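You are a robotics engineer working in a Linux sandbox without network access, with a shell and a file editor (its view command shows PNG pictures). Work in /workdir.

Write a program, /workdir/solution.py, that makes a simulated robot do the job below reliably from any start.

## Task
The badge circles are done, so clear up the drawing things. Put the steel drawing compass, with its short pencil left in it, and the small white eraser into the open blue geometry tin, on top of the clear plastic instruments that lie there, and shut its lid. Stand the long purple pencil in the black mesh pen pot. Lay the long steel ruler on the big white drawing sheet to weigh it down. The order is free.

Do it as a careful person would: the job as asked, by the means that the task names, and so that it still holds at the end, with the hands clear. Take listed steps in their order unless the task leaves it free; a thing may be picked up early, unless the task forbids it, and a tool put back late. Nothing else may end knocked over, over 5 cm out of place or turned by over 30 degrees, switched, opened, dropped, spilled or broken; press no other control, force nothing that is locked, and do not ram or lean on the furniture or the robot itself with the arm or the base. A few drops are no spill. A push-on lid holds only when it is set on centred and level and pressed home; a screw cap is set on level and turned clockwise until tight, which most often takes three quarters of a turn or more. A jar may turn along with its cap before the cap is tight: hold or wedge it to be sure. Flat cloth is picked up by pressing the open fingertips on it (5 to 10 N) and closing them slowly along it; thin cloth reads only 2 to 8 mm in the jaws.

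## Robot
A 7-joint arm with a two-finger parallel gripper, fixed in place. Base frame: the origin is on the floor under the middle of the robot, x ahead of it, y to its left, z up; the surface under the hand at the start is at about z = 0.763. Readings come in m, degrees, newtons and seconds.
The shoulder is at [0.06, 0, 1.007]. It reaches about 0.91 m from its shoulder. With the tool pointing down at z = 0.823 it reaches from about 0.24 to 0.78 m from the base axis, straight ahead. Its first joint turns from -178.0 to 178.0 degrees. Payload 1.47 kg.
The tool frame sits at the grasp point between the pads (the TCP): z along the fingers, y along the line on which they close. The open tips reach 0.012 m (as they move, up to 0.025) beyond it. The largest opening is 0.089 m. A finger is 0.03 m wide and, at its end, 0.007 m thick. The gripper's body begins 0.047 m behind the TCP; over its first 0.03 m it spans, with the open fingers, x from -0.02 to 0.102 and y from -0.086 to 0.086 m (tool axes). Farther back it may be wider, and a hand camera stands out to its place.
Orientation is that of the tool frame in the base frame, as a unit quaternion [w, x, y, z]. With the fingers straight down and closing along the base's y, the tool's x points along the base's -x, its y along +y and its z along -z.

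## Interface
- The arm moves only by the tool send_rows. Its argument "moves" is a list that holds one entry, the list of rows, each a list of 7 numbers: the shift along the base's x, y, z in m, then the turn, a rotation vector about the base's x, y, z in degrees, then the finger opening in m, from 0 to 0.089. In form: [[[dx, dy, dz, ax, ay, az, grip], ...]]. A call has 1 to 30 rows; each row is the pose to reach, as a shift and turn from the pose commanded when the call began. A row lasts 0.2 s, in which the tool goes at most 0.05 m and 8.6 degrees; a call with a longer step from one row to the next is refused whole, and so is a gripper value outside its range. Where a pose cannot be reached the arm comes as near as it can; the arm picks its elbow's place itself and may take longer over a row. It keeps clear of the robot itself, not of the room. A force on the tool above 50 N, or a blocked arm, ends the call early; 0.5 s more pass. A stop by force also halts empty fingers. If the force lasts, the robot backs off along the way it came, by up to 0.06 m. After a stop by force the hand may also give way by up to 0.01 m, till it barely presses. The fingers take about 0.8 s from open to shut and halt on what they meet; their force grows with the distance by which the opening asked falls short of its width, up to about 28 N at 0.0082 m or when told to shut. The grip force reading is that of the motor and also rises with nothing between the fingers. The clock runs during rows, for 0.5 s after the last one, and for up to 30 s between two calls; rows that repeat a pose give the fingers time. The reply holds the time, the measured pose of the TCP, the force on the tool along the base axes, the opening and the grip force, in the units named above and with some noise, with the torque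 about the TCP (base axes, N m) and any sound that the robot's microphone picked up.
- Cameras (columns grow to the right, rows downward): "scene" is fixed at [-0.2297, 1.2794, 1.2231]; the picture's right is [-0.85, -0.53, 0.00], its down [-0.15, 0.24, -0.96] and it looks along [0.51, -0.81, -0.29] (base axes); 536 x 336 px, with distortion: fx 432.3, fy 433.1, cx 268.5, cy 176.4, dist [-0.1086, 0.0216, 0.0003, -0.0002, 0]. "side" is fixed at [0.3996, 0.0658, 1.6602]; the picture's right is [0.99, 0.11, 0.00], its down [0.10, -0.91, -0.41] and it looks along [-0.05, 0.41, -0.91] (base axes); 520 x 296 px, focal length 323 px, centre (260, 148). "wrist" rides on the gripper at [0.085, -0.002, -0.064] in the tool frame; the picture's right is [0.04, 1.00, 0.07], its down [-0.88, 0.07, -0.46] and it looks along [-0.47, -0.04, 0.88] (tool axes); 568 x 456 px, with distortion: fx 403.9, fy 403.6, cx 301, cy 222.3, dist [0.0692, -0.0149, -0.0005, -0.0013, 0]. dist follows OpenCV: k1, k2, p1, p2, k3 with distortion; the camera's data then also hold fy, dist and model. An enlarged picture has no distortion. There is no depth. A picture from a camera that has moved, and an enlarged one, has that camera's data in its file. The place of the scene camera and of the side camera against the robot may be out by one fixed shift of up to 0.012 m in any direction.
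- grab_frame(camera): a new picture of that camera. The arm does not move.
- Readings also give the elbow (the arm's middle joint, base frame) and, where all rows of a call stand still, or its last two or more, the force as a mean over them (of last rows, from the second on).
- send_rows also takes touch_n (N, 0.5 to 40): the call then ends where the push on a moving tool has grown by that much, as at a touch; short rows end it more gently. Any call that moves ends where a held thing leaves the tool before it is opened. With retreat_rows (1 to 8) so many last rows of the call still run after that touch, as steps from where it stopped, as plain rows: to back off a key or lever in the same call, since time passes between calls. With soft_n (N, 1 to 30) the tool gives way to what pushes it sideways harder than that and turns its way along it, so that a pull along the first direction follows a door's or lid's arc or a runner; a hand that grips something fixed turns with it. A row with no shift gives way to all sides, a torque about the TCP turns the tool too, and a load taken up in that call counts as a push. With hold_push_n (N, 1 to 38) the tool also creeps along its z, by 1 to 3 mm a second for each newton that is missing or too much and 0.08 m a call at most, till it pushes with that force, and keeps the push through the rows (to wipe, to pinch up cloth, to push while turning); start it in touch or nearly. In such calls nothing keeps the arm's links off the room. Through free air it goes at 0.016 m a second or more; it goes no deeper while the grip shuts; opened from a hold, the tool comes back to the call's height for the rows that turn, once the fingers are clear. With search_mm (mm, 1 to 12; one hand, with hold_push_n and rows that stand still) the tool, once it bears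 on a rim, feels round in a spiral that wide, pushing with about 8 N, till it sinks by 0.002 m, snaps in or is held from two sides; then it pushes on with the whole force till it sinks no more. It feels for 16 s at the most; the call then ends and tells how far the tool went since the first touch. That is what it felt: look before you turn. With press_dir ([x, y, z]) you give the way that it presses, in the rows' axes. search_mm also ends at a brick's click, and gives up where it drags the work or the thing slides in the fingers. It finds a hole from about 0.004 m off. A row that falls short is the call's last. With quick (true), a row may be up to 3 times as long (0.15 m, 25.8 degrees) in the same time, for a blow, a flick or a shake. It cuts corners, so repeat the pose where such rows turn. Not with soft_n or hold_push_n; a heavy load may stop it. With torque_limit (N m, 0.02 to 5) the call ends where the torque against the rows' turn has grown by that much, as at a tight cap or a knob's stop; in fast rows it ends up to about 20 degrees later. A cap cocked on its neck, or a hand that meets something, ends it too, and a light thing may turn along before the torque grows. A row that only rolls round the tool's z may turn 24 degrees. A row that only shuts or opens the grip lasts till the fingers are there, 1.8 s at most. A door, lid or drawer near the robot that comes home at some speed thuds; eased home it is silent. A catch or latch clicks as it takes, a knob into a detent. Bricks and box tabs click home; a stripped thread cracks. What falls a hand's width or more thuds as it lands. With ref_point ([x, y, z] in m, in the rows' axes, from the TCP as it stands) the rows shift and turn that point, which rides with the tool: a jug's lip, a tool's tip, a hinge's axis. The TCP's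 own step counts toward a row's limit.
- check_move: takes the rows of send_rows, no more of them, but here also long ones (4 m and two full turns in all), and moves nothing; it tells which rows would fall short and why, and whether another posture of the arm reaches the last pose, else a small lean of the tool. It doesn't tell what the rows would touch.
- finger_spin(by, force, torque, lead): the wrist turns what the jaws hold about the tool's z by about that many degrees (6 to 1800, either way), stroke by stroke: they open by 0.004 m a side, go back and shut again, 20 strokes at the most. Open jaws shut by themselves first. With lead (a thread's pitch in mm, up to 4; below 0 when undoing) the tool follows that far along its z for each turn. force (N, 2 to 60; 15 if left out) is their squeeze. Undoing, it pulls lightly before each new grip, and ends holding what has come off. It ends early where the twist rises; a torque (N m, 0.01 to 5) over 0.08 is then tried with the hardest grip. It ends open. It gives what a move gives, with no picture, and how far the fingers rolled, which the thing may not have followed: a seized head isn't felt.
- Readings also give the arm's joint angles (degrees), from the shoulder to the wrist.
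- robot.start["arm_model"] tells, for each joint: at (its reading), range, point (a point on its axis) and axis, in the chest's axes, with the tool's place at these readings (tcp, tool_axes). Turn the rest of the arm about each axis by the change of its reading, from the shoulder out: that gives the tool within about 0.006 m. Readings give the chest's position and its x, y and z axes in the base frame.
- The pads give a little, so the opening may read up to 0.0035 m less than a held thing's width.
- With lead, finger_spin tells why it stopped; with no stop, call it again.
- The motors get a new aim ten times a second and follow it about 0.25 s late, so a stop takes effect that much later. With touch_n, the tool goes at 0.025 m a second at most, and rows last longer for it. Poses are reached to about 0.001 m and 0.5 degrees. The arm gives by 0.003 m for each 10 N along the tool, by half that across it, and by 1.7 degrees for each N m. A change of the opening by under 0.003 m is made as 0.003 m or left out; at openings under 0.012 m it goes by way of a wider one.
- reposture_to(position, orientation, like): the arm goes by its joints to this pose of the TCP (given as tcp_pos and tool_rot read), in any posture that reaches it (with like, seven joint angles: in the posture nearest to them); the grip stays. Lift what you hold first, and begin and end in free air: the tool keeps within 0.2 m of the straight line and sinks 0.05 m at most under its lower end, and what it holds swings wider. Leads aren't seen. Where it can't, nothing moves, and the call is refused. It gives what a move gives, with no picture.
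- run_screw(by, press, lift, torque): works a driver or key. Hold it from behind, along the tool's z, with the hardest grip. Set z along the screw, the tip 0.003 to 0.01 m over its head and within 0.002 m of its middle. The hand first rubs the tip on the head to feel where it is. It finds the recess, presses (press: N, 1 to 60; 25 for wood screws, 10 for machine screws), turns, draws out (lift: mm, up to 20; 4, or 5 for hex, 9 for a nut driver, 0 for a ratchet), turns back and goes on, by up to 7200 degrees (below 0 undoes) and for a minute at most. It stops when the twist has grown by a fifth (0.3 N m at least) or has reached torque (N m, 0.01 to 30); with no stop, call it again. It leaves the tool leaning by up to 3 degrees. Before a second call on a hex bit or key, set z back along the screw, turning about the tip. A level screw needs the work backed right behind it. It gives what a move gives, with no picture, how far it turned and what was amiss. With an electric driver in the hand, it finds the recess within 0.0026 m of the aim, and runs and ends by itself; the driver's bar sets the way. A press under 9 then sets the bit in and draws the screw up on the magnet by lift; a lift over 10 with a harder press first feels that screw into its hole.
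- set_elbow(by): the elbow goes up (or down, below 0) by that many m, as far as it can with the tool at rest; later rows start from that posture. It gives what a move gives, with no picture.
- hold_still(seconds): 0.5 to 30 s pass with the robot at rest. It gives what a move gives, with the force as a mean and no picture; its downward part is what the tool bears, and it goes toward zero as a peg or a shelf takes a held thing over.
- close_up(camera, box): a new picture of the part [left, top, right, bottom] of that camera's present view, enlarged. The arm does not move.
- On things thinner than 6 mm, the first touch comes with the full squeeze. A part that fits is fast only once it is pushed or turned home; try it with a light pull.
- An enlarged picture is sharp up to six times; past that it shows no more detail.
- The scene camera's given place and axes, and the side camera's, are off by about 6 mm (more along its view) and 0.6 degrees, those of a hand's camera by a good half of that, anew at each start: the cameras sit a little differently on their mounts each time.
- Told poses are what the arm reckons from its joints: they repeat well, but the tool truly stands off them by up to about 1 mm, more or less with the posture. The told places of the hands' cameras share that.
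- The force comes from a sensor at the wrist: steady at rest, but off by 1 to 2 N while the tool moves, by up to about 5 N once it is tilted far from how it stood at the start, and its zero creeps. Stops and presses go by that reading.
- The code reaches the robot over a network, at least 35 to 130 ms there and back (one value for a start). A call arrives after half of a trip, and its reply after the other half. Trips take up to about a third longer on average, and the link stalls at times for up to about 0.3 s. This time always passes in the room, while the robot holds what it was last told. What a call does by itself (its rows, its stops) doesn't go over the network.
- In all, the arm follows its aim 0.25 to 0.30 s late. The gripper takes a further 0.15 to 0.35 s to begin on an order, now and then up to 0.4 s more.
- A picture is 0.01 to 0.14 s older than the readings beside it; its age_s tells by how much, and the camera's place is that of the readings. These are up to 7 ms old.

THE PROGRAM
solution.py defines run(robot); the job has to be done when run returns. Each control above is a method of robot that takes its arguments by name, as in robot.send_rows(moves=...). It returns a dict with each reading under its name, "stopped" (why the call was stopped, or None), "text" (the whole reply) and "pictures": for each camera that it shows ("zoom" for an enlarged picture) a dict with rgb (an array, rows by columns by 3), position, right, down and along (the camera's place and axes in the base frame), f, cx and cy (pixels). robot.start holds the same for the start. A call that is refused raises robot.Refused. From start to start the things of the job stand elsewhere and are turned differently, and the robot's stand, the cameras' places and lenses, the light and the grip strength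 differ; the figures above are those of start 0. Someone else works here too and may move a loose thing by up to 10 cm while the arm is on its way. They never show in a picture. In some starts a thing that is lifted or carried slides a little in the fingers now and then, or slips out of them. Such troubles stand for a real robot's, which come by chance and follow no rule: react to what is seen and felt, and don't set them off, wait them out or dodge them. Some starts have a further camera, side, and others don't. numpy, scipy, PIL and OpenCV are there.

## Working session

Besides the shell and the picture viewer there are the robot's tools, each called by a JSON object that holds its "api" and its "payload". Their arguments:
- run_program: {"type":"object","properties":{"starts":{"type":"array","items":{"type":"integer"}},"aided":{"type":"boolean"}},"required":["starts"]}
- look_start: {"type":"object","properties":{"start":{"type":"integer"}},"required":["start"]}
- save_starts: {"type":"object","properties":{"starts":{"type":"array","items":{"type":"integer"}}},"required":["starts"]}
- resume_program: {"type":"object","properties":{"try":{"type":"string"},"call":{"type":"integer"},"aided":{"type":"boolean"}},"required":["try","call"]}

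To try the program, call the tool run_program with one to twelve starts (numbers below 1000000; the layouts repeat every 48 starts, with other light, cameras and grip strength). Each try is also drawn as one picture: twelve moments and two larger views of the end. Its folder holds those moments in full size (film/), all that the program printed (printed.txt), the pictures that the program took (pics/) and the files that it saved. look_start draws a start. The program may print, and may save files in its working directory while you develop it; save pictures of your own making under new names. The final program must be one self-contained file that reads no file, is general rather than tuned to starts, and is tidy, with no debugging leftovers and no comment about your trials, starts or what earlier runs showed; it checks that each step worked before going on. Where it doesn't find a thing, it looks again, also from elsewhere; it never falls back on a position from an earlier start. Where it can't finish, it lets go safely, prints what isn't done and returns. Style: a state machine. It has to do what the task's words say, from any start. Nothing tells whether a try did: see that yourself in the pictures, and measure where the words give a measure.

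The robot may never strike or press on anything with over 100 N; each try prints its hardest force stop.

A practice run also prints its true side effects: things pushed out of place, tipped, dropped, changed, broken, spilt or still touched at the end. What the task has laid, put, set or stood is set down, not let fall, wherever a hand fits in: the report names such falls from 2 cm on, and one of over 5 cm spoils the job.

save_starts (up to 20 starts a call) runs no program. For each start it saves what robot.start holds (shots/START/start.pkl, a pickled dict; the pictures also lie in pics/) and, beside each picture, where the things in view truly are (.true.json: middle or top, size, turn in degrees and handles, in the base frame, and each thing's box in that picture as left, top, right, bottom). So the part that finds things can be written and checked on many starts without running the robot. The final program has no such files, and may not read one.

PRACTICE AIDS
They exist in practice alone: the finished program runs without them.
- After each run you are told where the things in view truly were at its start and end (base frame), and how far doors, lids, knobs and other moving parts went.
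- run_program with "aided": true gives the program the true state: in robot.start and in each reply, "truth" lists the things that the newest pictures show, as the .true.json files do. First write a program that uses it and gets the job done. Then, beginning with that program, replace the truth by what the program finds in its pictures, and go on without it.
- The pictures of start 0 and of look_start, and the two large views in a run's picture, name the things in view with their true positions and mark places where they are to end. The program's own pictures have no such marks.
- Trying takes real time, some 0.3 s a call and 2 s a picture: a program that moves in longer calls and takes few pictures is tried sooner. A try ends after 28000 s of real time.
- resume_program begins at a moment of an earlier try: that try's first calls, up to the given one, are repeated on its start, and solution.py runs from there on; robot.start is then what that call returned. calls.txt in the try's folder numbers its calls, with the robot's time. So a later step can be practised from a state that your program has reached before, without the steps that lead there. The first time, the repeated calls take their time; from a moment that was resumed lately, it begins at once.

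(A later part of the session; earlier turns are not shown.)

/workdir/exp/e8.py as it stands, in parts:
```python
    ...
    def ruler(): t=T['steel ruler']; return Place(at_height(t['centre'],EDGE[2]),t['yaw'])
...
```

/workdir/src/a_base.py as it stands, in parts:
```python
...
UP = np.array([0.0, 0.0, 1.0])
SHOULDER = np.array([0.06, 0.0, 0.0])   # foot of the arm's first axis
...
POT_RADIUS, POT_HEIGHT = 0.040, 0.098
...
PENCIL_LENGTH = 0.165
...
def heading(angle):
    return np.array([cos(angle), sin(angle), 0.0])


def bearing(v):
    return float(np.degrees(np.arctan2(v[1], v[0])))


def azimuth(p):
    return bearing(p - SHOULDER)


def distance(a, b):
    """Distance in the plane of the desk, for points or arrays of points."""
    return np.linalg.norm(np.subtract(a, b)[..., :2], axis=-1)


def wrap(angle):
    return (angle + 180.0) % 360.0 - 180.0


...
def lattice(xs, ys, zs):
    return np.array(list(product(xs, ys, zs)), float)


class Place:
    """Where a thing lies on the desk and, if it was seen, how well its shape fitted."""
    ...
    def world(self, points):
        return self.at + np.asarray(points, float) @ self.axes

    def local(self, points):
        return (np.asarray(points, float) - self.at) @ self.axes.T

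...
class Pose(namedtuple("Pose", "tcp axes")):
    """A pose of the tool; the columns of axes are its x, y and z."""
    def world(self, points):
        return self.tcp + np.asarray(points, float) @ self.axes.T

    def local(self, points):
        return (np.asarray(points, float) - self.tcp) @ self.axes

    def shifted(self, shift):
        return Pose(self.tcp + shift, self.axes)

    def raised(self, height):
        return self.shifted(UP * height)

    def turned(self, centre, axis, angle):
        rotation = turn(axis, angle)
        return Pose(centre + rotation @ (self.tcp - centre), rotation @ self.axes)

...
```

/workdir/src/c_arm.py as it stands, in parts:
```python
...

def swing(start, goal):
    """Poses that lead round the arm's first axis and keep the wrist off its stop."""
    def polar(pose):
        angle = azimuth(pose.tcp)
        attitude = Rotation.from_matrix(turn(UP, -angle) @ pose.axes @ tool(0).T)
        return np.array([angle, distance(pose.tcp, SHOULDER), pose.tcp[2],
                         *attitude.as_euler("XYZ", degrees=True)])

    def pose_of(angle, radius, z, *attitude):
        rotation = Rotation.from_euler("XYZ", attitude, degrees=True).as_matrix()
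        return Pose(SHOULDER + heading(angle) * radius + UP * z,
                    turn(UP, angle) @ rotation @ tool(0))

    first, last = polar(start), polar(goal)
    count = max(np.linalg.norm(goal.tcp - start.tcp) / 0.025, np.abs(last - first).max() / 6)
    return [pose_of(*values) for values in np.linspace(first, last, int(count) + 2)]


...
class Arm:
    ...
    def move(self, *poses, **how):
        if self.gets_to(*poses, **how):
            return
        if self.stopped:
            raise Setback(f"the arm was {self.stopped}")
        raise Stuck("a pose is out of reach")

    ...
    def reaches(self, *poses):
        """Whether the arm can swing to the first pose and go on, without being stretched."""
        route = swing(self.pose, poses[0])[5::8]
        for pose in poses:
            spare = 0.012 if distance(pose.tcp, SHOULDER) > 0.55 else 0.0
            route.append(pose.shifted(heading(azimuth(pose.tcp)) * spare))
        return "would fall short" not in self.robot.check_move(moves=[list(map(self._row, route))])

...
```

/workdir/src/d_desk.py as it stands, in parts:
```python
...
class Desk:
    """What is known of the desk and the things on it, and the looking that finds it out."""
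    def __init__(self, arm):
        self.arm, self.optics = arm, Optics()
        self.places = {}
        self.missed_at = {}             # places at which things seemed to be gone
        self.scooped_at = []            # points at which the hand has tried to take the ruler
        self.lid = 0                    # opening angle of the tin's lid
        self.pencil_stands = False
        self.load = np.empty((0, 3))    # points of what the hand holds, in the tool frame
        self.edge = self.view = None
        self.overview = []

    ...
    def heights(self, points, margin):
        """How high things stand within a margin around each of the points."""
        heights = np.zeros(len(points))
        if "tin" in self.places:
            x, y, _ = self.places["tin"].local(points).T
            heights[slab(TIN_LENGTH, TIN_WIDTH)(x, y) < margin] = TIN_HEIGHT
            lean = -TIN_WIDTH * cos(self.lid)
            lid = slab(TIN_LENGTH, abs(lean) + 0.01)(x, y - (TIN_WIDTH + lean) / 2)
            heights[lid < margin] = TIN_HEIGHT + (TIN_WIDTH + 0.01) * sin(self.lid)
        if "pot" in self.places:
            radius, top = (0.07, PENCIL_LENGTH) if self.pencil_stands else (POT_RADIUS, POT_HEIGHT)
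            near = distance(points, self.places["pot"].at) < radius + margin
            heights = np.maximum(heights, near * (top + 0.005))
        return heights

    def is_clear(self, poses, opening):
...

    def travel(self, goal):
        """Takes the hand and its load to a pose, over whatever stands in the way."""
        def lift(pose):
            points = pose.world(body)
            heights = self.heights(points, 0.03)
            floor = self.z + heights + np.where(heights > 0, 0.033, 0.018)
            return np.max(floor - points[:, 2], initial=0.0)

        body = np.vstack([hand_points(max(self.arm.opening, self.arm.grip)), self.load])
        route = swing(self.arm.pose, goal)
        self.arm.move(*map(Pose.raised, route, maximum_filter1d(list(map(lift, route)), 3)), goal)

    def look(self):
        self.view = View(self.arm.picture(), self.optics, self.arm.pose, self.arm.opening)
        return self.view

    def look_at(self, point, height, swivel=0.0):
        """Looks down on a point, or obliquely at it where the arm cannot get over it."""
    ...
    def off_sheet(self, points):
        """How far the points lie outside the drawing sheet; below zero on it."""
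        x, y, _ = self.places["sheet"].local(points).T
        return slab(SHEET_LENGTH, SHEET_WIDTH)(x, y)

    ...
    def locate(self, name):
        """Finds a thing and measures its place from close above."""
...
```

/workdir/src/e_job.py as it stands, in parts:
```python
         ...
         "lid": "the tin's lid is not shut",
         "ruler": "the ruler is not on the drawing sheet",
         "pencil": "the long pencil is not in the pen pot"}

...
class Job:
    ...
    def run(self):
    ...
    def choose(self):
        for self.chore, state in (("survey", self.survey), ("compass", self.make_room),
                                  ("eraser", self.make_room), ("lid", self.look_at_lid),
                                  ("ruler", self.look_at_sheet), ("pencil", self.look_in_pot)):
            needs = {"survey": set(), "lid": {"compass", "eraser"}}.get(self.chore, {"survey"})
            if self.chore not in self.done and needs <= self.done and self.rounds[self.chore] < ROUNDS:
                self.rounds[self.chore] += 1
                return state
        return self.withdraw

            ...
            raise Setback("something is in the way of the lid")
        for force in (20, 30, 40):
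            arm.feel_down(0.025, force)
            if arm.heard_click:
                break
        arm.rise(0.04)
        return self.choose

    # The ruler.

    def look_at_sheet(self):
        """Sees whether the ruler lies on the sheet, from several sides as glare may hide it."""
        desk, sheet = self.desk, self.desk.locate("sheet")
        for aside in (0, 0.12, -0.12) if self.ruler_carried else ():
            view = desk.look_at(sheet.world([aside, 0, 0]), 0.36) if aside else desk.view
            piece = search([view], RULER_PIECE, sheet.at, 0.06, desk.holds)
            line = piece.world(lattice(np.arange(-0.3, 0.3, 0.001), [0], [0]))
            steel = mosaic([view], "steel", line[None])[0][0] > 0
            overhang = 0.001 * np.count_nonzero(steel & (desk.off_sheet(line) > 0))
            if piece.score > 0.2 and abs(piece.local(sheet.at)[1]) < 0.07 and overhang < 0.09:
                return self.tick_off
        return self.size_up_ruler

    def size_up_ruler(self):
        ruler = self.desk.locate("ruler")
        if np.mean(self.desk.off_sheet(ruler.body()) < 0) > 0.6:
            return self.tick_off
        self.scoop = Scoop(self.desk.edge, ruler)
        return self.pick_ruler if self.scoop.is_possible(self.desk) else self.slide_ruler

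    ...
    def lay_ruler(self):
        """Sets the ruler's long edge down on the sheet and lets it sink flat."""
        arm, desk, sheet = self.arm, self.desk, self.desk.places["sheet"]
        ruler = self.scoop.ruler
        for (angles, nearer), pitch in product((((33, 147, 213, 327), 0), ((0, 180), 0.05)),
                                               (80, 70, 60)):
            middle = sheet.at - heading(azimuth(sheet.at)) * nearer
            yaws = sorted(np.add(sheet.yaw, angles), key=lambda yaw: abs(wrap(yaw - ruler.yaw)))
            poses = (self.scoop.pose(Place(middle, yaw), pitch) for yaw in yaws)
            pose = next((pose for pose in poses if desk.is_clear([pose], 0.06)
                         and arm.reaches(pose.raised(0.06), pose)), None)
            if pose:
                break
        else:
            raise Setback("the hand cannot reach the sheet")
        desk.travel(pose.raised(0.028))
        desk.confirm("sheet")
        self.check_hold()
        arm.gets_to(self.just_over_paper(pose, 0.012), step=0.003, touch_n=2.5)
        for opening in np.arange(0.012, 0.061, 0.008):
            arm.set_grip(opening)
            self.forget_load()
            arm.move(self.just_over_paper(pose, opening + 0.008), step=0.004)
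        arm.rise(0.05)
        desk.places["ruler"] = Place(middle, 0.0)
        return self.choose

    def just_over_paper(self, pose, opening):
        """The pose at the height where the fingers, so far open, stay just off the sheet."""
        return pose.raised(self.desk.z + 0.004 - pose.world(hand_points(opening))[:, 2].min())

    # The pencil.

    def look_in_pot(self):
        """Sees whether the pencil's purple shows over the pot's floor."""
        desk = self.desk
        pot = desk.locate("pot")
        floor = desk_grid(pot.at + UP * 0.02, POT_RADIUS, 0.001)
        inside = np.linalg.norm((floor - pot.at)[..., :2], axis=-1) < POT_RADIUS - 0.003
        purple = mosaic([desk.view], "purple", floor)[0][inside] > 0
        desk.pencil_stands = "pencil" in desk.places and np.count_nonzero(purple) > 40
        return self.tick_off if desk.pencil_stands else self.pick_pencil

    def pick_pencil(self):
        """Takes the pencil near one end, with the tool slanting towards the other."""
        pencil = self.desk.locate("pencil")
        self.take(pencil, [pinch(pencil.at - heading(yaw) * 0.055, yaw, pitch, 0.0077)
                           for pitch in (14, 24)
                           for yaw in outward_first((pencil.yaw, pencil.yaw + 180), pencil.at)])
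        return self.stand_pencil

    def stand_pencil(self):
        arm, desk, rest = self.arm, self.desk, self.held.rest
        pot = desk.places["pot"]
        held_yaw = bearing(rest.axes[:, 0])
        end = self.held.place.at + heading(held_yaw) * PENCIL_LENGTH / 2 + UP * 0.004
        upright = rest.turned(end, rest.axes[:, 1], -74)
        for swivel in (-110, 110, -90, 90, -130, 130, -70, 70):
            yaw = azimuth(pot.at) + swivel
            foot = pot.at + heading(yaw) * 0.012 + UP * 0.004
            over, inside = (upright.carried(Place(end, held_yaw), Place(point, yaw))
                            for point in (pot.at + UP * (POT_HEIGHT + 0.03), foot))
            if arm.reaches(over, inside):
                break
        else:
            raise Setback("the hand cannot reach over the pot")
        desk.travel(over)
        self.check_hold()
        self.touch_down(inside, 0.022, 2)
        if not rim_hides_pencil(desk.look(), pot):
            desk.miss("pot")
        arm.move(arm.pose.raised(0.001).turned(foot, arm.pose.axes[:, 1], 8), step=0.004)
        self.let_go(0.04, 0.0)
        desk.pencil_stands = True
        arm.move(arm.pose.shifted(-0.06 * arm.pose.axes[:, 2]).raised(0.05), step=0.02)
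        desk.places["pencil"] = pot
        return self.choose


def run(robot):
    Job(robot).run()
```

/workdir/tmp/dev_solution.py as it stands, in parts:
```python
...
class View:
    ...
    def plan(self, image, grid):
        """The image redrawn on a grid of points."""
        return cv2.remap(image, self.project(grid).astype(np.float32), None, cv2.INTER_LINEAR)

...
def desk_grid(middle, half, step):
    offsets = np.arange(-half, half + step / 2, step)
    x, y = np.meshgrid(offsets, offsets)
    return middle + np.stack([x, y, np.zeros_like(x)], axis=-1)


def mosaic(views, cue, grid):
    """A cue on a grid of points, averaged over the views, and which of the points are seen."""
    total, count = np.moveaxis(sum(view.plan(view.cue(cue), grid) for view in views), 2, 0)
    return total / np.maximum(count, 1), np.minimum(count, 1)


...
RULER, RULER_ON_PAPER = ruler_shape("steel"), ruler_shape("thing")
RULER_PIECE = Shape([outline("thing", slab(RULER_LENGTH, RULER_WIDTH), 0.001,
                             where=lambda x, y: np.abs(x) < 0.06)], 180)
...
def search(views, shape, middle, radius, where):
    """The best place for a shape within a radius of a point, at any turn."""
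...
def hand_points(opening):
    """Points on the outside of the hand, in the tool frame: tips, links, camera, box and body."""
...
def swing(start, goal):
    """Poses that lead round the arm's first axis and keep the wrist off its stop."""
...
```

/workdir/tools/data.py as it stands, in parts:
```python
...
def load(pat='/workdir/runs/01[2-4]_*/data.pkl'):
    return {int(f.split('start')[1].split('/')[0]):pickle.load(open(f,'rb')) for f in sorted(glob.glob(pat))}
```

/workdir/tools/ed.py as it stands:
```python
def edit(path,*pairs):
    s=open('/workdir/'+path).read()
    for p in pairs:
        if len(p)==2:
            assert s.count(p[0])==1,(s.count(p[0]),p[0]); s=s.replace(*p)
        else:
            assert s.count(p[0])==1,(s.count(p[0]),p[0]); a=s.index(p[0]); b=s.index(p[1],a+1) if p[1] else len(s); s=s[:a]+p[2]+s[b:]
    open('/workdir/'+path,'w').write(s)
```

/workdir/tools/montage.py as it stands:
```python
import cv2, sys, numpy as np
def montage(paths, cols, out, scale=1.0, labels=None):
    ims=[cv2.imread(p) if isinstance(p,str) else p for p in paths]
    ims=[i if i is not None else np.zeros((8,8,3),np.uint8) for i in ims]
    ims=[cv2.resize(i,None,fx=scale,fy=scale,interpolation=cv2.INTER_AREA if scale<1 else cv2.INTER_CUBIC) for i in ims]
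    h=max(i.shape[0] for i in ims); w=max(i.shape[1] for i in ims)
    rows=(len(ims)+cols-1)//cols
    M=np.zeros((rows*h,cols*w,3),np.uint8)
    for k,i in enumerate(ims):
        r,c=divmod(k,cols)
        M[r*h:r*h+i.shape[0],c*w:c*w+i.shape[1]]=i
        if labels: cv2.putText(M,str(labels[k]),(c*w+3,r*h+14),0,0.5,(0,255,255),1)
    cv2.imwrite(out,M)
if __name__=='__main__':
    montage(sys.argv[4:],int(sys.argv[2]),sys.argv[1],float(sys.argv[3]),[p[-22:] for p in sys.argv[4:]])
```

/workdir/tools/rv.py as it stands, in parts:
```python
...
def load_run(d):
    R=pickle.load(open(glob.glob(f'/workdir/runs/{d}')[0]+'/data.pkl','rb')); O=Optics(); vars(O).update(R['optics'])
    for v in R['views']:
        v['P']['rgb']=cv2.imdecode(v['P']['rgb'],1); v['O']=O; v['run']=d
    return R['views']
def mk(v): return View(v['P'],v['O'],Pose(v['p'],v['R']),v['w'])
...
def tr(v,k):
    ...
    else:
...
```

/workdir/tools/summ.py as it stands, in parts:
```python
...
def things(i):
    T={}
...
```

```bash
cd /workdir && cat > tools/route.py <<'E'
import sys; sys.path.insert(0,'/workdir/tools')
from rv import *
import time
class A: opening=0.0008; grip=0
def lifts(desk,route):
    body=np.vstack([hand_points(0.001),desk.load]); out=[]
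    for pose in route:
        points=pose.world(body); h=desk.heights(points,0.03)
        out.append(np.max(desk.z+h+np.where(h>0,0.033,0.018)-points[:,2],initial=0.0))
    return np.array(out)
def over(desk,route):
    H=np.array([desk.heights(p.world(desk.load),0.0).max() for p in route]); return np.sum((H>0)&(H<0.05)),np.sum(H>0.05),len(H)
S=[]
for r in sum((runs(p) for p in sys.argv[1:]),[]):
    V=load_run(r)
    a=[v for v in V if v['tag']=='pick_ruler']; b=[v for v in V if v['sub']=='confirm sheet']
    if not a or not b: continue
    b=b[-1]; a=[v for v in a if v['n']<b['n']][-1]
    desk=Desk(A()); desk.optics=a['O']; desk.places={k:Place(*p) for k,p in a['known'].items()}; desk.pencil_stands=True
    above=Pose(a['p'],a['R']); start=above.raised(-0.01); goal=Pose(b['p'],b['R'])
    desk.load=above.raised(-0.045).local(Place(*a['known']['ruler'],RULER).body()[::10])
    route=swing(start,goal); mid=route[len(route)//2]; t=time.time()
    g=np.arange(-0.12,0.13,0.04)
    def way(s): return swing(start,mid.shifted(s))+swing(mid.shifted(s),goal)
    best=min(lattice(g,g,[0]),key=lambda s:lifts(desk,way(s)).sum()+0.5*np.linalg.norm(s))
    S.append((lifts(desk,route).max(),lifts(desk,way(best)).max(),*over(desk,route),*over(desk,way(best)),distance(mid.shifted(best).tcp,SHOULDER),time.time()-t))
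    if len(S)<=12: print(r,np.array(S[-1]),best[:2])
S=np.array(S); print(len(S),'high direct',np.mean(S[:,0]>0.06),'high detour',np.mean(S[:,1]>0.06),S.mean(0),S[:,8].min(),S[:,8].max())
E
python3 tools/route.py '02[5-7]*' '030*'
```

```text
025_start67 [ 0.173  0.171  0.    10.    16.     2.     7.    22.     0.504  0.1  ] [ 0.12 -0.12]
025_start74 [ 0.     0.     0.     0.    17.     0.     0.    18.     0.487  0.097] [0. 0.]
025_start75 [ 0.173  0.173  0.     7.    17.     0.     4.    26.     0.619  0.108] [-0.12  0.12]
025_start76 [ 0.173  0.17   0.    10.    17.     0.     5.    20.     0.401  0.101] [ 0.08 -0.12]
025_start77 [ 0.     0.     0.     0.    17.     0.     0.    18.     0.45   0.101] [0. 0.]
025_start78 [ 0.023  0.022  9.     0.    24.     9.     0.    27.     0.563  0.139] [0.   0.04]
025_start79 [ 0.     0.     0.     0.    18.     0.     0.    19.     0.528  0.106] [0. 0.]
025_start80 [ 0.023  0.     0.     0.    19.     0.     0.    20.     0.484  0.115] [-0.04  0.  ]
025_start81 [ 0.173  0.174  0.    11.    17.     0.     8.    19.     0.358  0.103] [-0.12 -0.12]
025_start82 [ 0.     0.     0.     0.    17.     0.     0.    19.     0.499  0.102] [0. 0.]
025_start83 [ 0.174  0.174  0.     9.    17.     0.     6.    21.     0.445  0.101] [-0.12  0.  ]
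026_start100 [ 0.103  0.     0.     0.    17.     0.     0.    19.     0.488  0.103] [0.04 0.  ]
44 high direct 0.4772727272727273 high detour 0.36363636363636365 [ 0.084  0.066  1.636  2.5   18.591  1.932  1.295 21.386  0.491  0.11 ] 0.35830014849706976 0.6457184330975172
```

```bash
cd /workdir && cat > tools/route2.py <<'E'
import sys; sys.path.insert(0,'/workdir/tools')
from rv import *
C=[]
for r in sum((runs(p) for p in sys.argv[1:]),[]):
    V=load_run(r)
    a=[v for v in V if v['tag']=='pick_ruler']; b=[v for v in V if v['sub']=='confirm sheet']
    if not a or not b: continue
    b=b[-1]; a=[v for v in a if v['n']<b['n']][-1]
    import re
    m=re.search(r'edge (\S+) (\S+)',[l for l in open(f'/workdir/runs/{r}/log.txt') if 'survey z' in l][0])
    p=tr(V[0],'pencil') if 'long pencil' in V[0]['truth'] else tr(a,'pencil')
    C.append(dict(r=r,z=a['O'].desk_z,known=a['known'],above=(a['p'],a['R']),goal=(b['p'],b['R']),edge=(float(m[1]),float(m[2])),pencil=(p.at,p.yaw)))
pickle.dump(C,open('/workdir/tmp/routes.pkl','wb')); print(len(C))
E
python3 tools/route2.py '02[2-7]*' '030*'
cat > tools/route3.py <<'E'
import sys; sys.path.insert(0,'/workdir/tools')
from rv import *
class A: opening=0.0008; grip=0
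def cases():
    for c in pickle.load(open('/workdir/tmp/routes.pkl','rb')):
        desk=Desk(A()); desk.optics.desk_z=c['z']; desk.places={k:Place(*p) for k,p in c['known'].items()}
        desk.edge=Place(heading(c['edge'][1])*c['edge'][0]+UP*c['z'],c['edge'][1]); desk.places['pencil']=Place(*c['pencil'])
        above=Pose(*c['above']); desk.arm.pose=above.raised(-0.01)
        desk.load=above.raised(-0.045).local(Place(*c['known']['ruler'],RULER).body()[::10])
        yield c['r'],desk,Pose(*c['goal'])
def draw(desk,route):
    im=np.full((300,420,3),255,np.uint8)
    def px(P):
        L=desk.edge.local(np.atleast_2d(P)); return np.column_stack([210-L[:,1]*400,230-L[:,0]*400]).astype(np.int32)
    def box(p,l,w,c): cv2.polylines(im,[px(p.world(np.array([[-1,-1,0],[1,-1,0],[1,1,0],[-1,1,0]])*[l/2,w/2,0]))],True,c,1)
    cv2.line(im,(0,230),(420,230),(0,0,0),1); P=desk.places
    box(P['tin'],.19,.088,(255,0,0)); box(P['sheet'],.297,.21,(0,150,0)); box(P['pencil'],.165,.008,(200,0,200)); cv2.circle(im,tuple(map(int,px(P['pot'].at)[0])),16,(0,0,0),-1)
    i,j=desk.load[:,0].argmin(),desk.load[:,0].argmax()
    for p in route:
        q=px(p.world(desk.load[[i,j]])); cv2.polylines(im,[q],False,(150,150,150),1); cv2.circle(im,tuple(map(int,px(p.tcp)[0])),2,(0,0,255),-1)
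    return im
if __name__=='__main__':
    C=list(cases())[-36::3]
    montage([draw(d,swing(d.arm.pose,g)) for r,d,g in C],3,'/workdir/tmp/m.png',1,[r for r,d,g in C])
E
python3 tools/route3.py
```

```text
69
```

View /workdir/tmp/m.png

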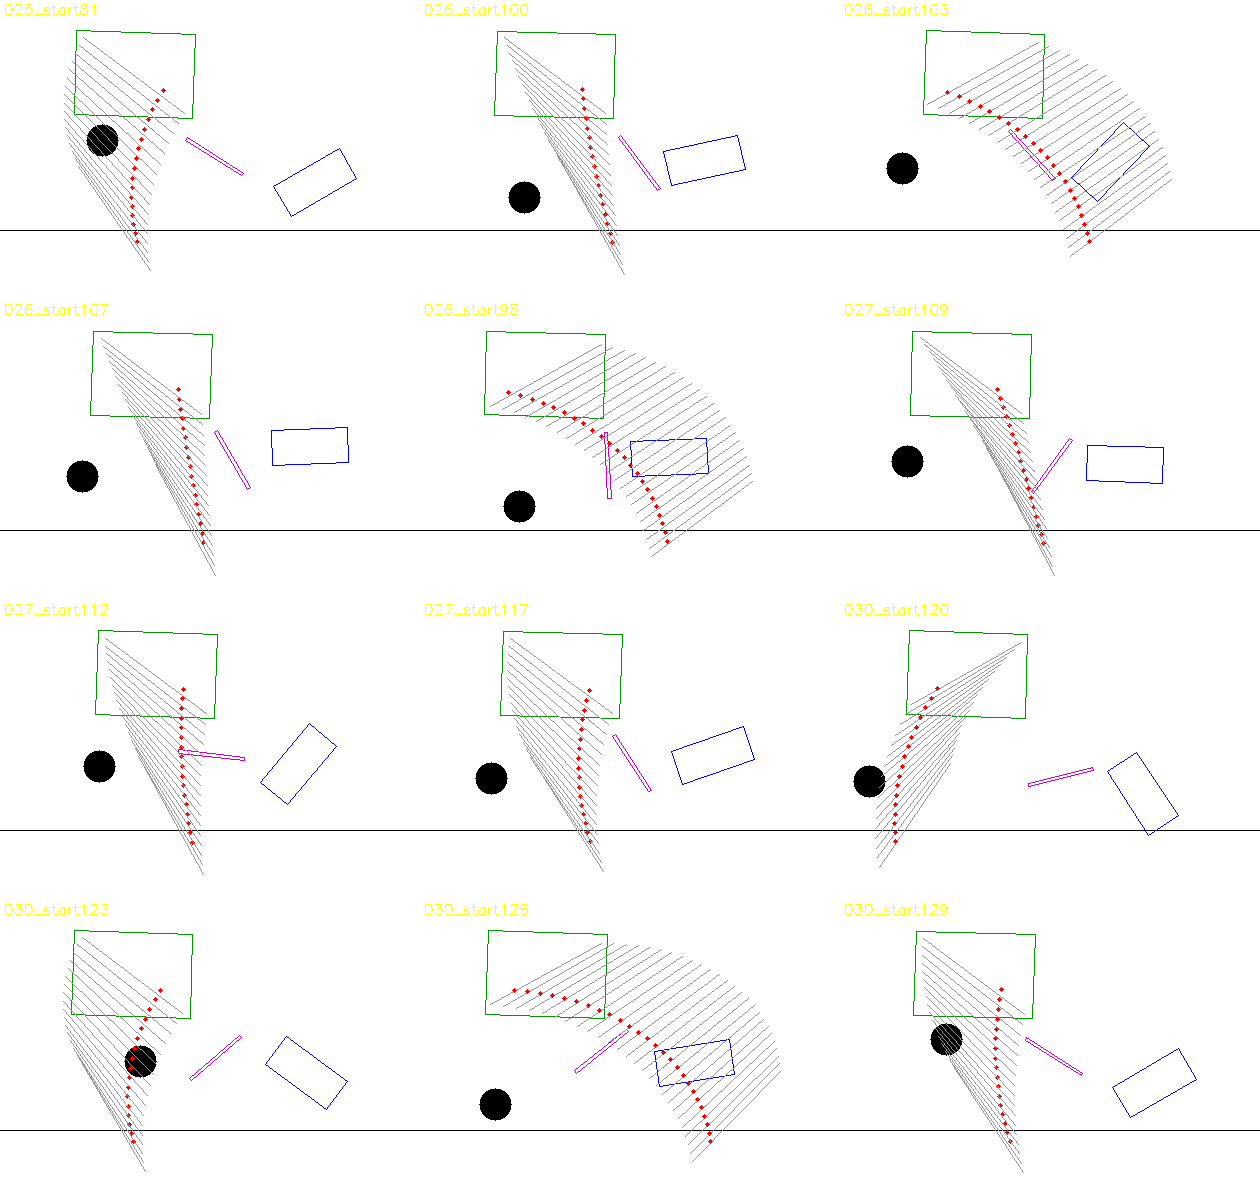

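```bash
cd /workdir && cp -r src src_bak_035 && cat > /tmp/e.py <<'E'
import sys; sys.path.insert(0,'/workdir/tools')
from ed import edit
edit('src/c_arm.py',
('def swing(start, goal):','def swing(*poses):'),
('''    first, last = polar(start), polar(goal)
    count = max(np.linalg.norm(goal.tcp - start.tcp) / 0.025, np.abs(last - first).max() / 6)
    return [pose_of(*values) for values in np.linspace(first, last, int(count) + 2)]
''','''    route = []
    for start, goal in zip(poses, poses[1:]):
        first, last = polar(start), polar(goal)
        count = max(np.linalg.norm(goal.tcp - start.tcp) / 0.025, np.abs(last - first).max() / 6)
        route += [pose_of(*values) for values in np.linspace(first, last, int(count) + 2)]
    return route
'''),
('"""Poses that lead round the arm\'s first axis and keep the wrist off its stop."""',
 '"""A route through the poses that leads round the first axis and keeps the wrist off its stop."""'))
edit('src/d_desk.py',
('    def travel(self, goal):','    def look(self):','''    def lifts(self, route):
        """How far each pose has to be raised for the hand and its load to pass over things."""
        body = np.vstack([hand_points(max(self.arm.opening, self.arm.grip)), self.load])
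        points = np.vstack([pose.world(body) for pose in route])
        heights = self.heights(points, 0.03)
        lacking = self.z + heights + np.where(heights > 0, 0.033, 0.018) - points[:, 2]
        return maximum_filter1d(lacking.reshape(len(route), -1).max(axis=1, initial=0.0), 3)

    def travel(self, *poses):
        """Takes the hand and its load through the poses, over whatever stands in the way."""
        route = swing(self.arm.pose, *poses)
        self.arm.move(*map(Pose.raised, route, self.lifts(route)), poses[-1])

    def carry_low(self, goal):
        """Takes a long load to a pose, between the tall things rather than over them."""
        direct = swing(self.arm.pose, goal)
        bends = direct[len(direct) // 5], direct[-len(direct) // 6]
        detours = [[pose.turned(pose.tcp, UP, angle).shifted(self.edge.across * aside)
                    for pose in bends]
                   for aside, angle in product(np.linspace(-0.2, 0.2, 11), (0, 20, -20, 40, -40))]
        detours.sort(key=lambda way: np.sum(self.lifts(swing(self.arm.pose, *way, goal)) + 0.004))
        self.travel(*next((way for way in detours if self.arm.reaches(*way, goal)), []), goal)

'''))
edit('src/e_job.py',
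('("ruler", self.look_at_sheet), ("pencil", self.look_in_pot)):','("pencil", self.look_in_pot), ("ruler", self.look_at_sheet)):'),
('''         "ruler": "the ruler is not on the drawing sheet",
         "pencil": "the long pencil is not in the pen pot"}''','''         "pencil": "the long pencil is not in the pen pot",
         "ruler": "the ruler is not on the drawing sheet"}'''),
('desk.travel(pose.raised(0.028))','desk.carry_low(pose.raised(0.028))'))
E
python3 /tmp/e.py && cat > tools/route4.py <<'E'
import sys; sys.path.insert(0,'/workdir/tools')
from route3 import *
import time
ims=[];lab=[];S=[]
A.reaches=lambda s,*p: all(0.25<distance(q.tcp,SHOULDER)<0.72 for q in p[:-1])
def mv(s,*p): s.route=p
A.move=mv
for r,d,g in cases():
    d.pencil_stands=True; t=time.time(); d.carry_low(g); R=d.arm.route
    H=np.array([d.heights(p.world(d.load),0.0).max() for p in R])
    S.append((max(p.tcp[2] for p in R)-d.z,np.mean(H>0),len(R),time.time()-t)); ims.append(draw(d,R)); lab.append(f'{r} {S[-1][0]:.2f}')
S=np.array(S); print(S.mean(0),np.mean(S[:,0]>0.12),np.mean(S[:,1]>0))
o=list(np.argsort(-S[:,0])[:3])+list(range(len(S)))[-36::4]
montage([ims[i] for i in o],3,'/workdir/tmp/m.png',1,[lab[i] for i in o])
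E
python3 tools/route4.py
```

```text
[ 0.114  0.072 26.87   0.131] 0.2753623188405797 0.42028985507246375
```

View /workdir/tmp/m.png

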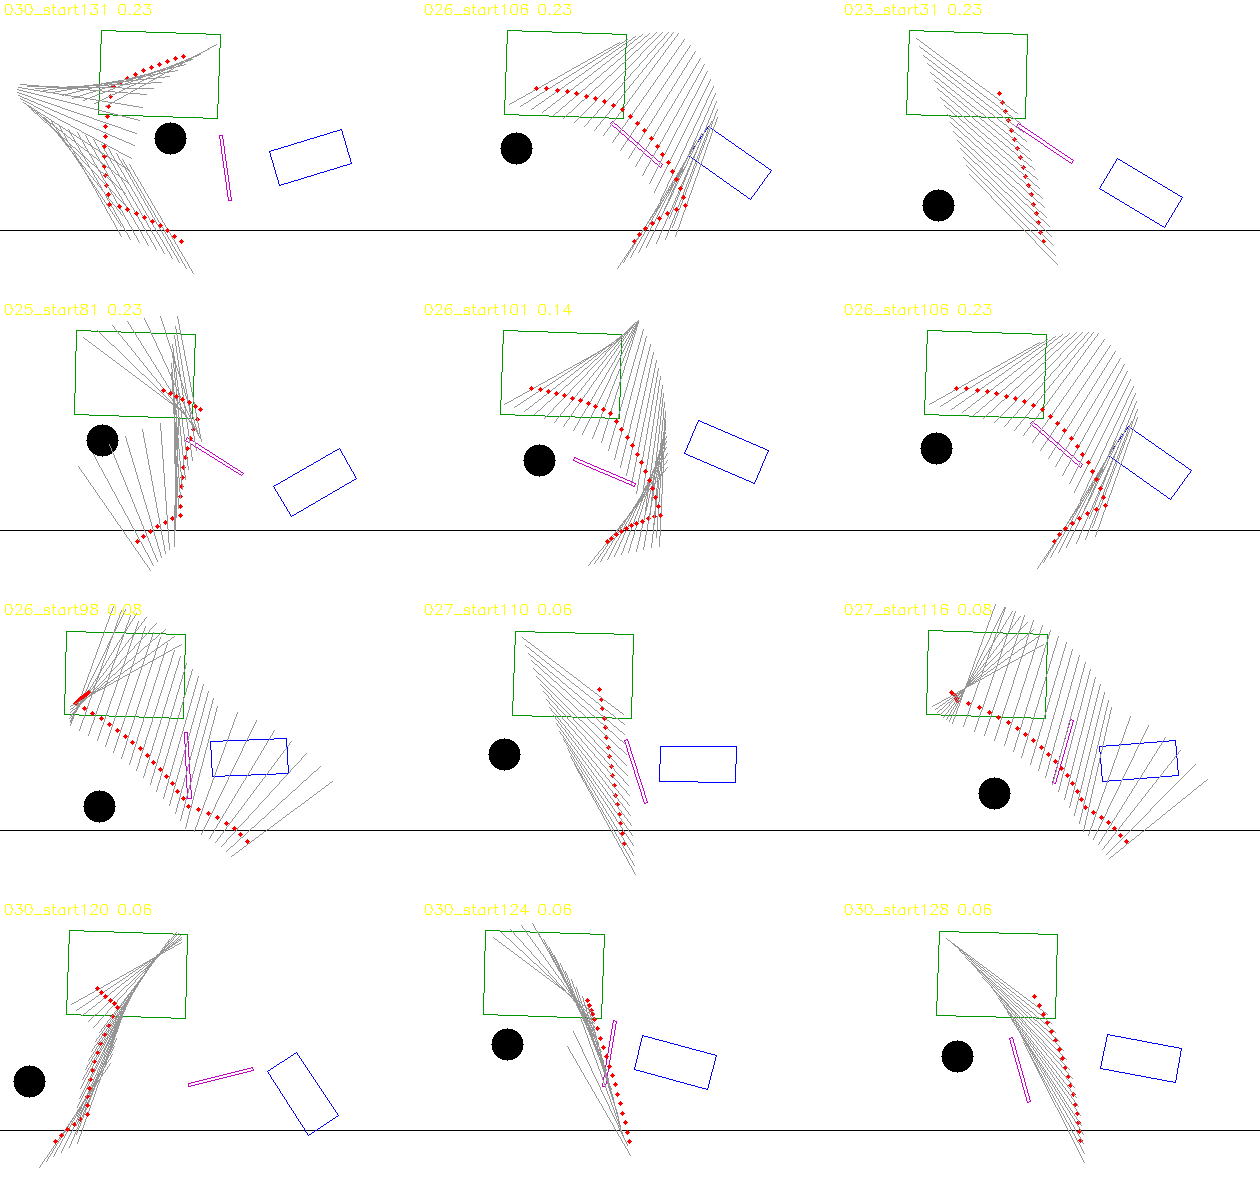

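```bash
cd /workdir && cat > tools/lean.py <<'E'
import sys; sys.path.insert(0,'/workdir/tools')
from rv import *
S=[];T={}
for r in sum((runs(p) for p in sys.argv[1:]),[]):
    V=load_run(r)
    a=[v for v in V if v['tag']=='stand_pencil']
    if not a: continue
    a=a[-1]; b=[v for v in V if v['n']>a['n'] and v['tag']=='look_in_pot']
    if not b: continue
    b=b[-1]; pot=tr(b,'pot'); d=np.array(b['truth']['long pencil']['centre'])-pot.at
    d0=np.array(a['truth']['long pencil']['centre'])-pot.at
    rim=pot.at+UP*POT_HEIGHT+POT_RADIUS*np.array([heading(x) for x in range(360)])
    c=mosaic([mk(b)],'purple',rim[None])[0][0]
    T[r]=bearing(d)
    S.append((wrap(bearing(d)-bearing(a['R'][:,2])),np.hypot(*d[:2]),d[2],wrap(np.argmax(c)-bearing(d)),c.max(),wrap(bearing(d)-azimuth(pot.at))))
S=np.array(S); print(len(S)); print(np.percentile(S,[0,5,25,50,75,95,100],axis=0)); pickle.dump(T,open('/workdir/tmp/lean.pkl','wb'))
E
python3 tools/lean.py '02[2-7]*' '030*'
```

```text
75
[[-16.033   0.011   0.07   -9.801   1.     53.871]
 [-14.023   0.012   0.071  -7.549   1.     55.911]
 [ -5.262   0.012   0.071  -4.837   1.     64.747]
 [ -0.607   0.013   0.072  -1.616   1.     69.273]
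 [  6.06    0.015   0.074   1.272   1.     75.9  ]
 [ 10.812   0.024   0.081   5.997   1.     80.709]
 [ 15.24    0.025   0.082   8.366   1.     85.064]]
```

```bash
cd /workdir && cat > /tmp/e.py <<'E'
import sys; sys.path.insert(0,'/workdir/tools')
from ed import edit
edit('src/d_desk.py',
('        self.pencil_stands = False\n',''),
('        if "pot" in self.places:\n            radius, top','        return heights\n','''        for name, radius, top in (("pot", POT_RADIUS, POT_HEIGHT),
                                  ("pencil's top", 0.026, PENCIL_LENGTH)):
            if name in self.places:
                near = distance(points, self.places[name].at) < radius + margin
                heights = np.maximum(heights, near * (top + 0.005))
'''))
edit('src/e_job.py',
('    def look_in_pot(self):','    def pick_pencil(self):','''    def look_in_pot(self):
        """Sees whether the pencil's purple shows over the pot's floor, and where on the rim."""
        desk, pot = self.desk, self.desk.locate("pot")
        floor = desk_grid(pot.at + UP * 0.02, POT_RADIUS, 0.001)
        inside = distance(floor, pot.at) < POT_RADIUS - 0.003
        purple = mosaic([desk.view], "purple", floor)[0][inside] > 0
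        if "pencil" not in desk.places or np.count_nonzero(purple) < 40:
            return self.pick_pencil
        rim = pot.world([heading(angle) * POT_RADIUS + UP * POT_HEIGHT for angle in range(360)])
        crossing = mosaic([desk.view], "purple", rim[None])[0].argmax()
        desk.places["pencil's top"] = Place(rim[crossing], 0.0)
        return self.tick_off

'''),
('        desk.pencil_stands = True\n',''),
('''            piece = search([view], RULER_PIECE, sheet.at, 0.06, desk.holds)
''','    def size_up_ruler','''            piece = search([view], RULER_PIECE, sheet.at, 0.06, desk.holds)
            if piece.score > 0.3 and abs(piece.local(sheet.at)[1]) < 0.07:
                line = piece.world(lattice(np.arange(-0.3, 0.3, 0.001), [0], [0]))
                steel = mosaic([whole], "steel", line[None])[0][0] > 0
                overhang = 0.001 * np.count_nonzero(steel & (desk.off_sheet(line) > 0))
                return self.tick_off if overhang < 0.09 else self.size_up_ruler
        return self.size_up_ruler

'''),
('''        for aside in (0, 0.12, -0.12) if self.ruler_carried else ():
            view = desk.look_at(sheet.world([aside, 0, 0]), 0.36) if aside else desk.view
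''','''        whole = desk.view
        for aside in (0, 0.12, -0.12) if self.ruler_carried else ():
            view = desk.look_at(sheet.world([aside, 0, 0]), 0.36) if aside else whole
'''))
# move the pencil section before the ruler section
s=open('/workdir/src/e_job.py').read()
a=s.index('    # The ruler.\n'); b=s.index('    # The pencil.\n'); c=s.index('\ndef run(robot):')
s=s[:a]+s[b:c]+s[a:b]+s[c:]
open('/workdir/src/e_job.py','w').write(s)
edit('tools/route4.py',("d.pencil_stands=True;","pot=d.places['pot'].at; d.places[\"pencil's top\"]=Place(pot+0.04*heading(azimuth(pot)+70),0);"))
E
python3 /tmp/e.py && python3 tools/route4.py
```

```text
[ 0.083  0.036 26.391  0.135] 0.11594202898550725 0.2463768115942029
```

View /workdir/tmp/m.png

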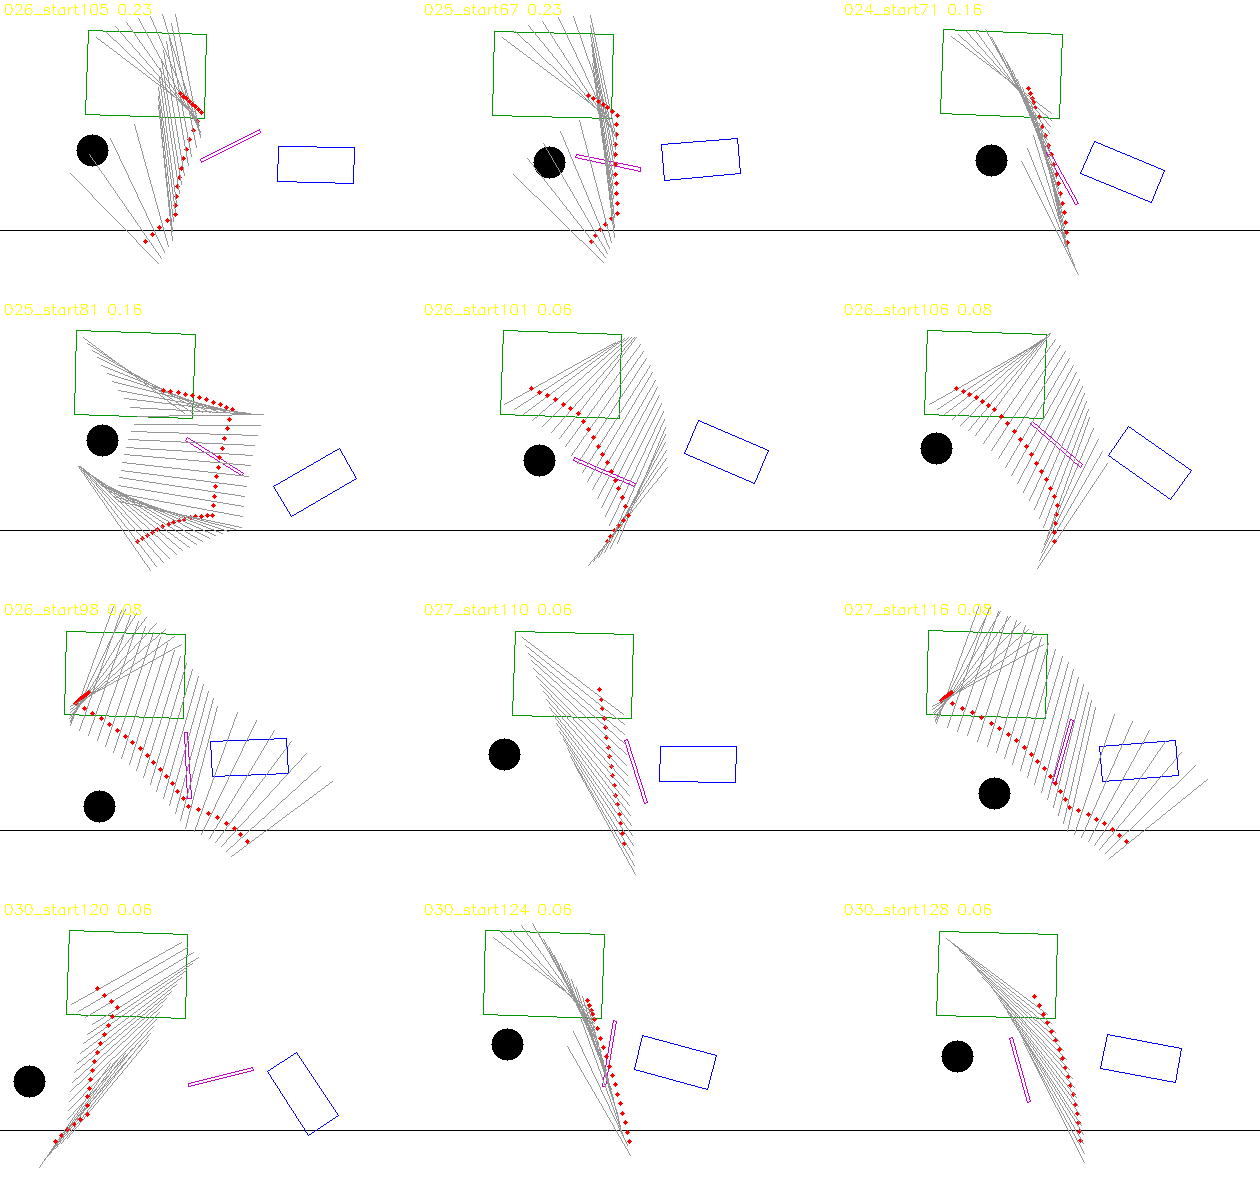

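```bash
cd /workdir && cat > tools/clutter.py <<'E'
import sys; sys.path.insert(0,'/workdir/tools')
from route3 import *
from collections import defaultdict
A.reaches=lambda s,*p: all(0.25<distance(q.tcp,SHOULDER)<0.72 for q in p[:-1])
def mv(s,*p): s.route=p
A.move=mv
D=defaultdict(list)
for r,d,g in cases():
    T=pickle.load(open(f'/workdir/runs/{r}/data.pkl','rb'))['views'][-1]['truth']
    pot=d.places['pot'].at; d.places["pencil's top"]=Place(pot+0.04*heading(azimuth(pot)+70),0)
    d.carry_low(g); P=np.vstack([p.world(np.vstack([d.load,hand_points(0)])) for p in d.arm.route])
    for k,t in T.items():
        if 'centre' in t and t.get('top_z',0)-d.z>0.012 and not any(s in k for s in('tin','pot','compass','long pencil','eraser','ruler')):
            L=d.edge.local(t['centre']); D[k].append((t['top_z']-d.z,L[0],L[1],distance(t['centre'],SHOULDER),distance(P,t['centre']).min(),max(t['size'][:2])/2))
for k,v in D.items(): v=np.array(v); print(k,len(v),v.min(0),v.max(0)[1:3])
E
python3 tools/clutter.py
```

```text
(no output)
```

```bash
cd /workdir && python3 - <<'E'
import pickle
T=pickle.load(open('runs/026_start98/data.pkl','rb'))['views'][-1]['truth']
print({k:(t.get('centre'),t.get('top_z')) for k,t in T.items()})
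E
cat > tools/clutter2.py <<'E'
import sys; sys.path.insert(0,'/workdir/tools')
from route3 import *
A.reaches=lambda s,*p: all(0.25<distance(q.tcp,SHOULDER)<0.72 for q in p[:-1])
def mv(s,*p): s.route=p
A.move=mv
C=[]
for r,d,g in cases():
    pot=d.places['pot'].at; d.places["pencil's top"]=Place(pot+0.04*heading(azimuth(pot)+70),0)
    d.carry_low(g); P=np.vstack([p.world(d.load) for p in d.arm.route]); C.append((distance(P,SHOULDER).max(),r,d,P))
C.sort(key=lambda c:-c[0]); print([round(c[0],2) for c in C])
ims=[]
for m,r,d,P in C[:6]:
    V=load_run(r)[:4]; grid=d.edge.world(lattice(np.arange(0.75,-0.05,-0.002),np.arange(0.6,-0.6,-0.002),[0])).reshape(400,-1,3)
    tot=sum(mk(v).plan(bgr(v)*mk(v).valid[...,None],grid) for v in V); n=sum(mk(v).plan(mk(v).valid,grid) for v in V)
    im=(tot/np.maximum(n,1)[...,None]).astype(np.uint8); L=d.edge.local(P)
    im[np.clip(((0.75-L[:,0])/0.002).astype(int),0,399),((0.6-L[:,1])/0.002).astype(int)]=(0,255,255); ims.append(im)
montage(ims,2,'/workdir/tmp/m.png',0.9,[c[1] for c in C[:6]])
E
python3 tools/clutter2.py
```

```text
{'drawing compass': ([0.372, 0.328, 0.768], None), 'geometry tin inside_top': (None, None), 'eraser': ([0.439, 0.284, 0.768], None), 'geometry tin lid': ([0.39, 0.322, 0.782], None), 'long pencil': ([0.009, 0.468, 0.83], None), 'pen pot_top': (None, None), 'steel ruler': ([0.28, 0.687, 0.76], None), 'drawing sheet': ([0.278, 0.677, 0.759], 0.759), 'pen pot': ([0.021, 0.466, 0.808], None), 'set square': ([0.345, 0.351, 0.762], None), 'compass head': ([0.349, 0.36, 0.768], None), 'geometry tin': ([0.388, 0.32, 0.77], None), 'compass needle leg': ([0.385, 0.345, 0.766], None), 'short pencil': ([0.38, 0.312, 0.768], None), 'protractor': ([0.419, 0.296, 0.762], None), 'compass clamp nut': ([0.389, 0.296, 0.768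], None), 'large paper disc': ([0.706, 0.247, 0.759], 0.759), 'right table drawer': ([0.65, 0.139, 0.664], None), 'medium paper disc': ([0.772, 0.186, 0.759], 0.759), 'small paper disc': ([0.825, 0.137, 0.759], 0.759), 'sketch pen': ([0.602, 0.605, 0.764], None), 'pen cap': ([0.648, 0.571, 0.764], None), 'left table drawer': ([0.17, 0.531, 0.664], None), 'glue cap': ([0.766, 0.562, 0.837], None), 'glue stick': ([0.766, 0.562, 0.802], None), 'silver safety pin point': ([0.866, 0.3, 0.76], None), 'safety pin': ([0.865, 0.298, 0.76], None), 'paper offcut': ([0.029, 0.817, 0.759], 0.759)}
[np.float64(0.92), np.float64(0.92), np.float64(0.92), np.float64(0.91), np.float64(0.91), np.float64(0.91), np.float64(0.91), np.float64(0.9), np.float64(0.9), np.float64(0.9), np.float64(0.9), np.float64(0.9), np.float64(0.9), np.float64(0.9), np.float64(0.89), np.float64(0.89), np.float64(0.89), np.float64(0.89), np.float64(0.89), np.float64(0.89), np.float64(0.89), np.float64(0.88), np.float64(0.88), np.float64(0.88), np.float64(0.88), np.float64(0.88), np.float64(0.88), np.float64(0.88), np.float64(0.88), np.float64(0.88), np.float64(0.87), np.float64(0.87), np.float64(0.87), np.float64(0.87), np.float64(0.87), np.float64(0.87), np.float64(0.87), np.float64(0.86), np.float64(0.86), np.float64(0.86), np.float64(0.86), np.float64(0.86), np.float64(0.85), np.float64(0.85), np.float64(0.85), np.float64(0.85), np.float64(0.85), np.float64(0.85), np.float64(0.85), np.float64(0.85), np.float64(0.85), np.float64(0.85), np.float64(0.85), np.float64(0.85), np.float64(0.84), np.float64(0.84), np.float64(0.84), np.float64(0.83), np.float64(0.83), np.float64(0.83), np.float64(0.83), np.float64(0.83), np.float64(0.82), np.float64(0.81), np.float64(0.8), np.float64(0.8), np.float64(0.8), np.float64(0.77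), np.float64(0.77)]
```

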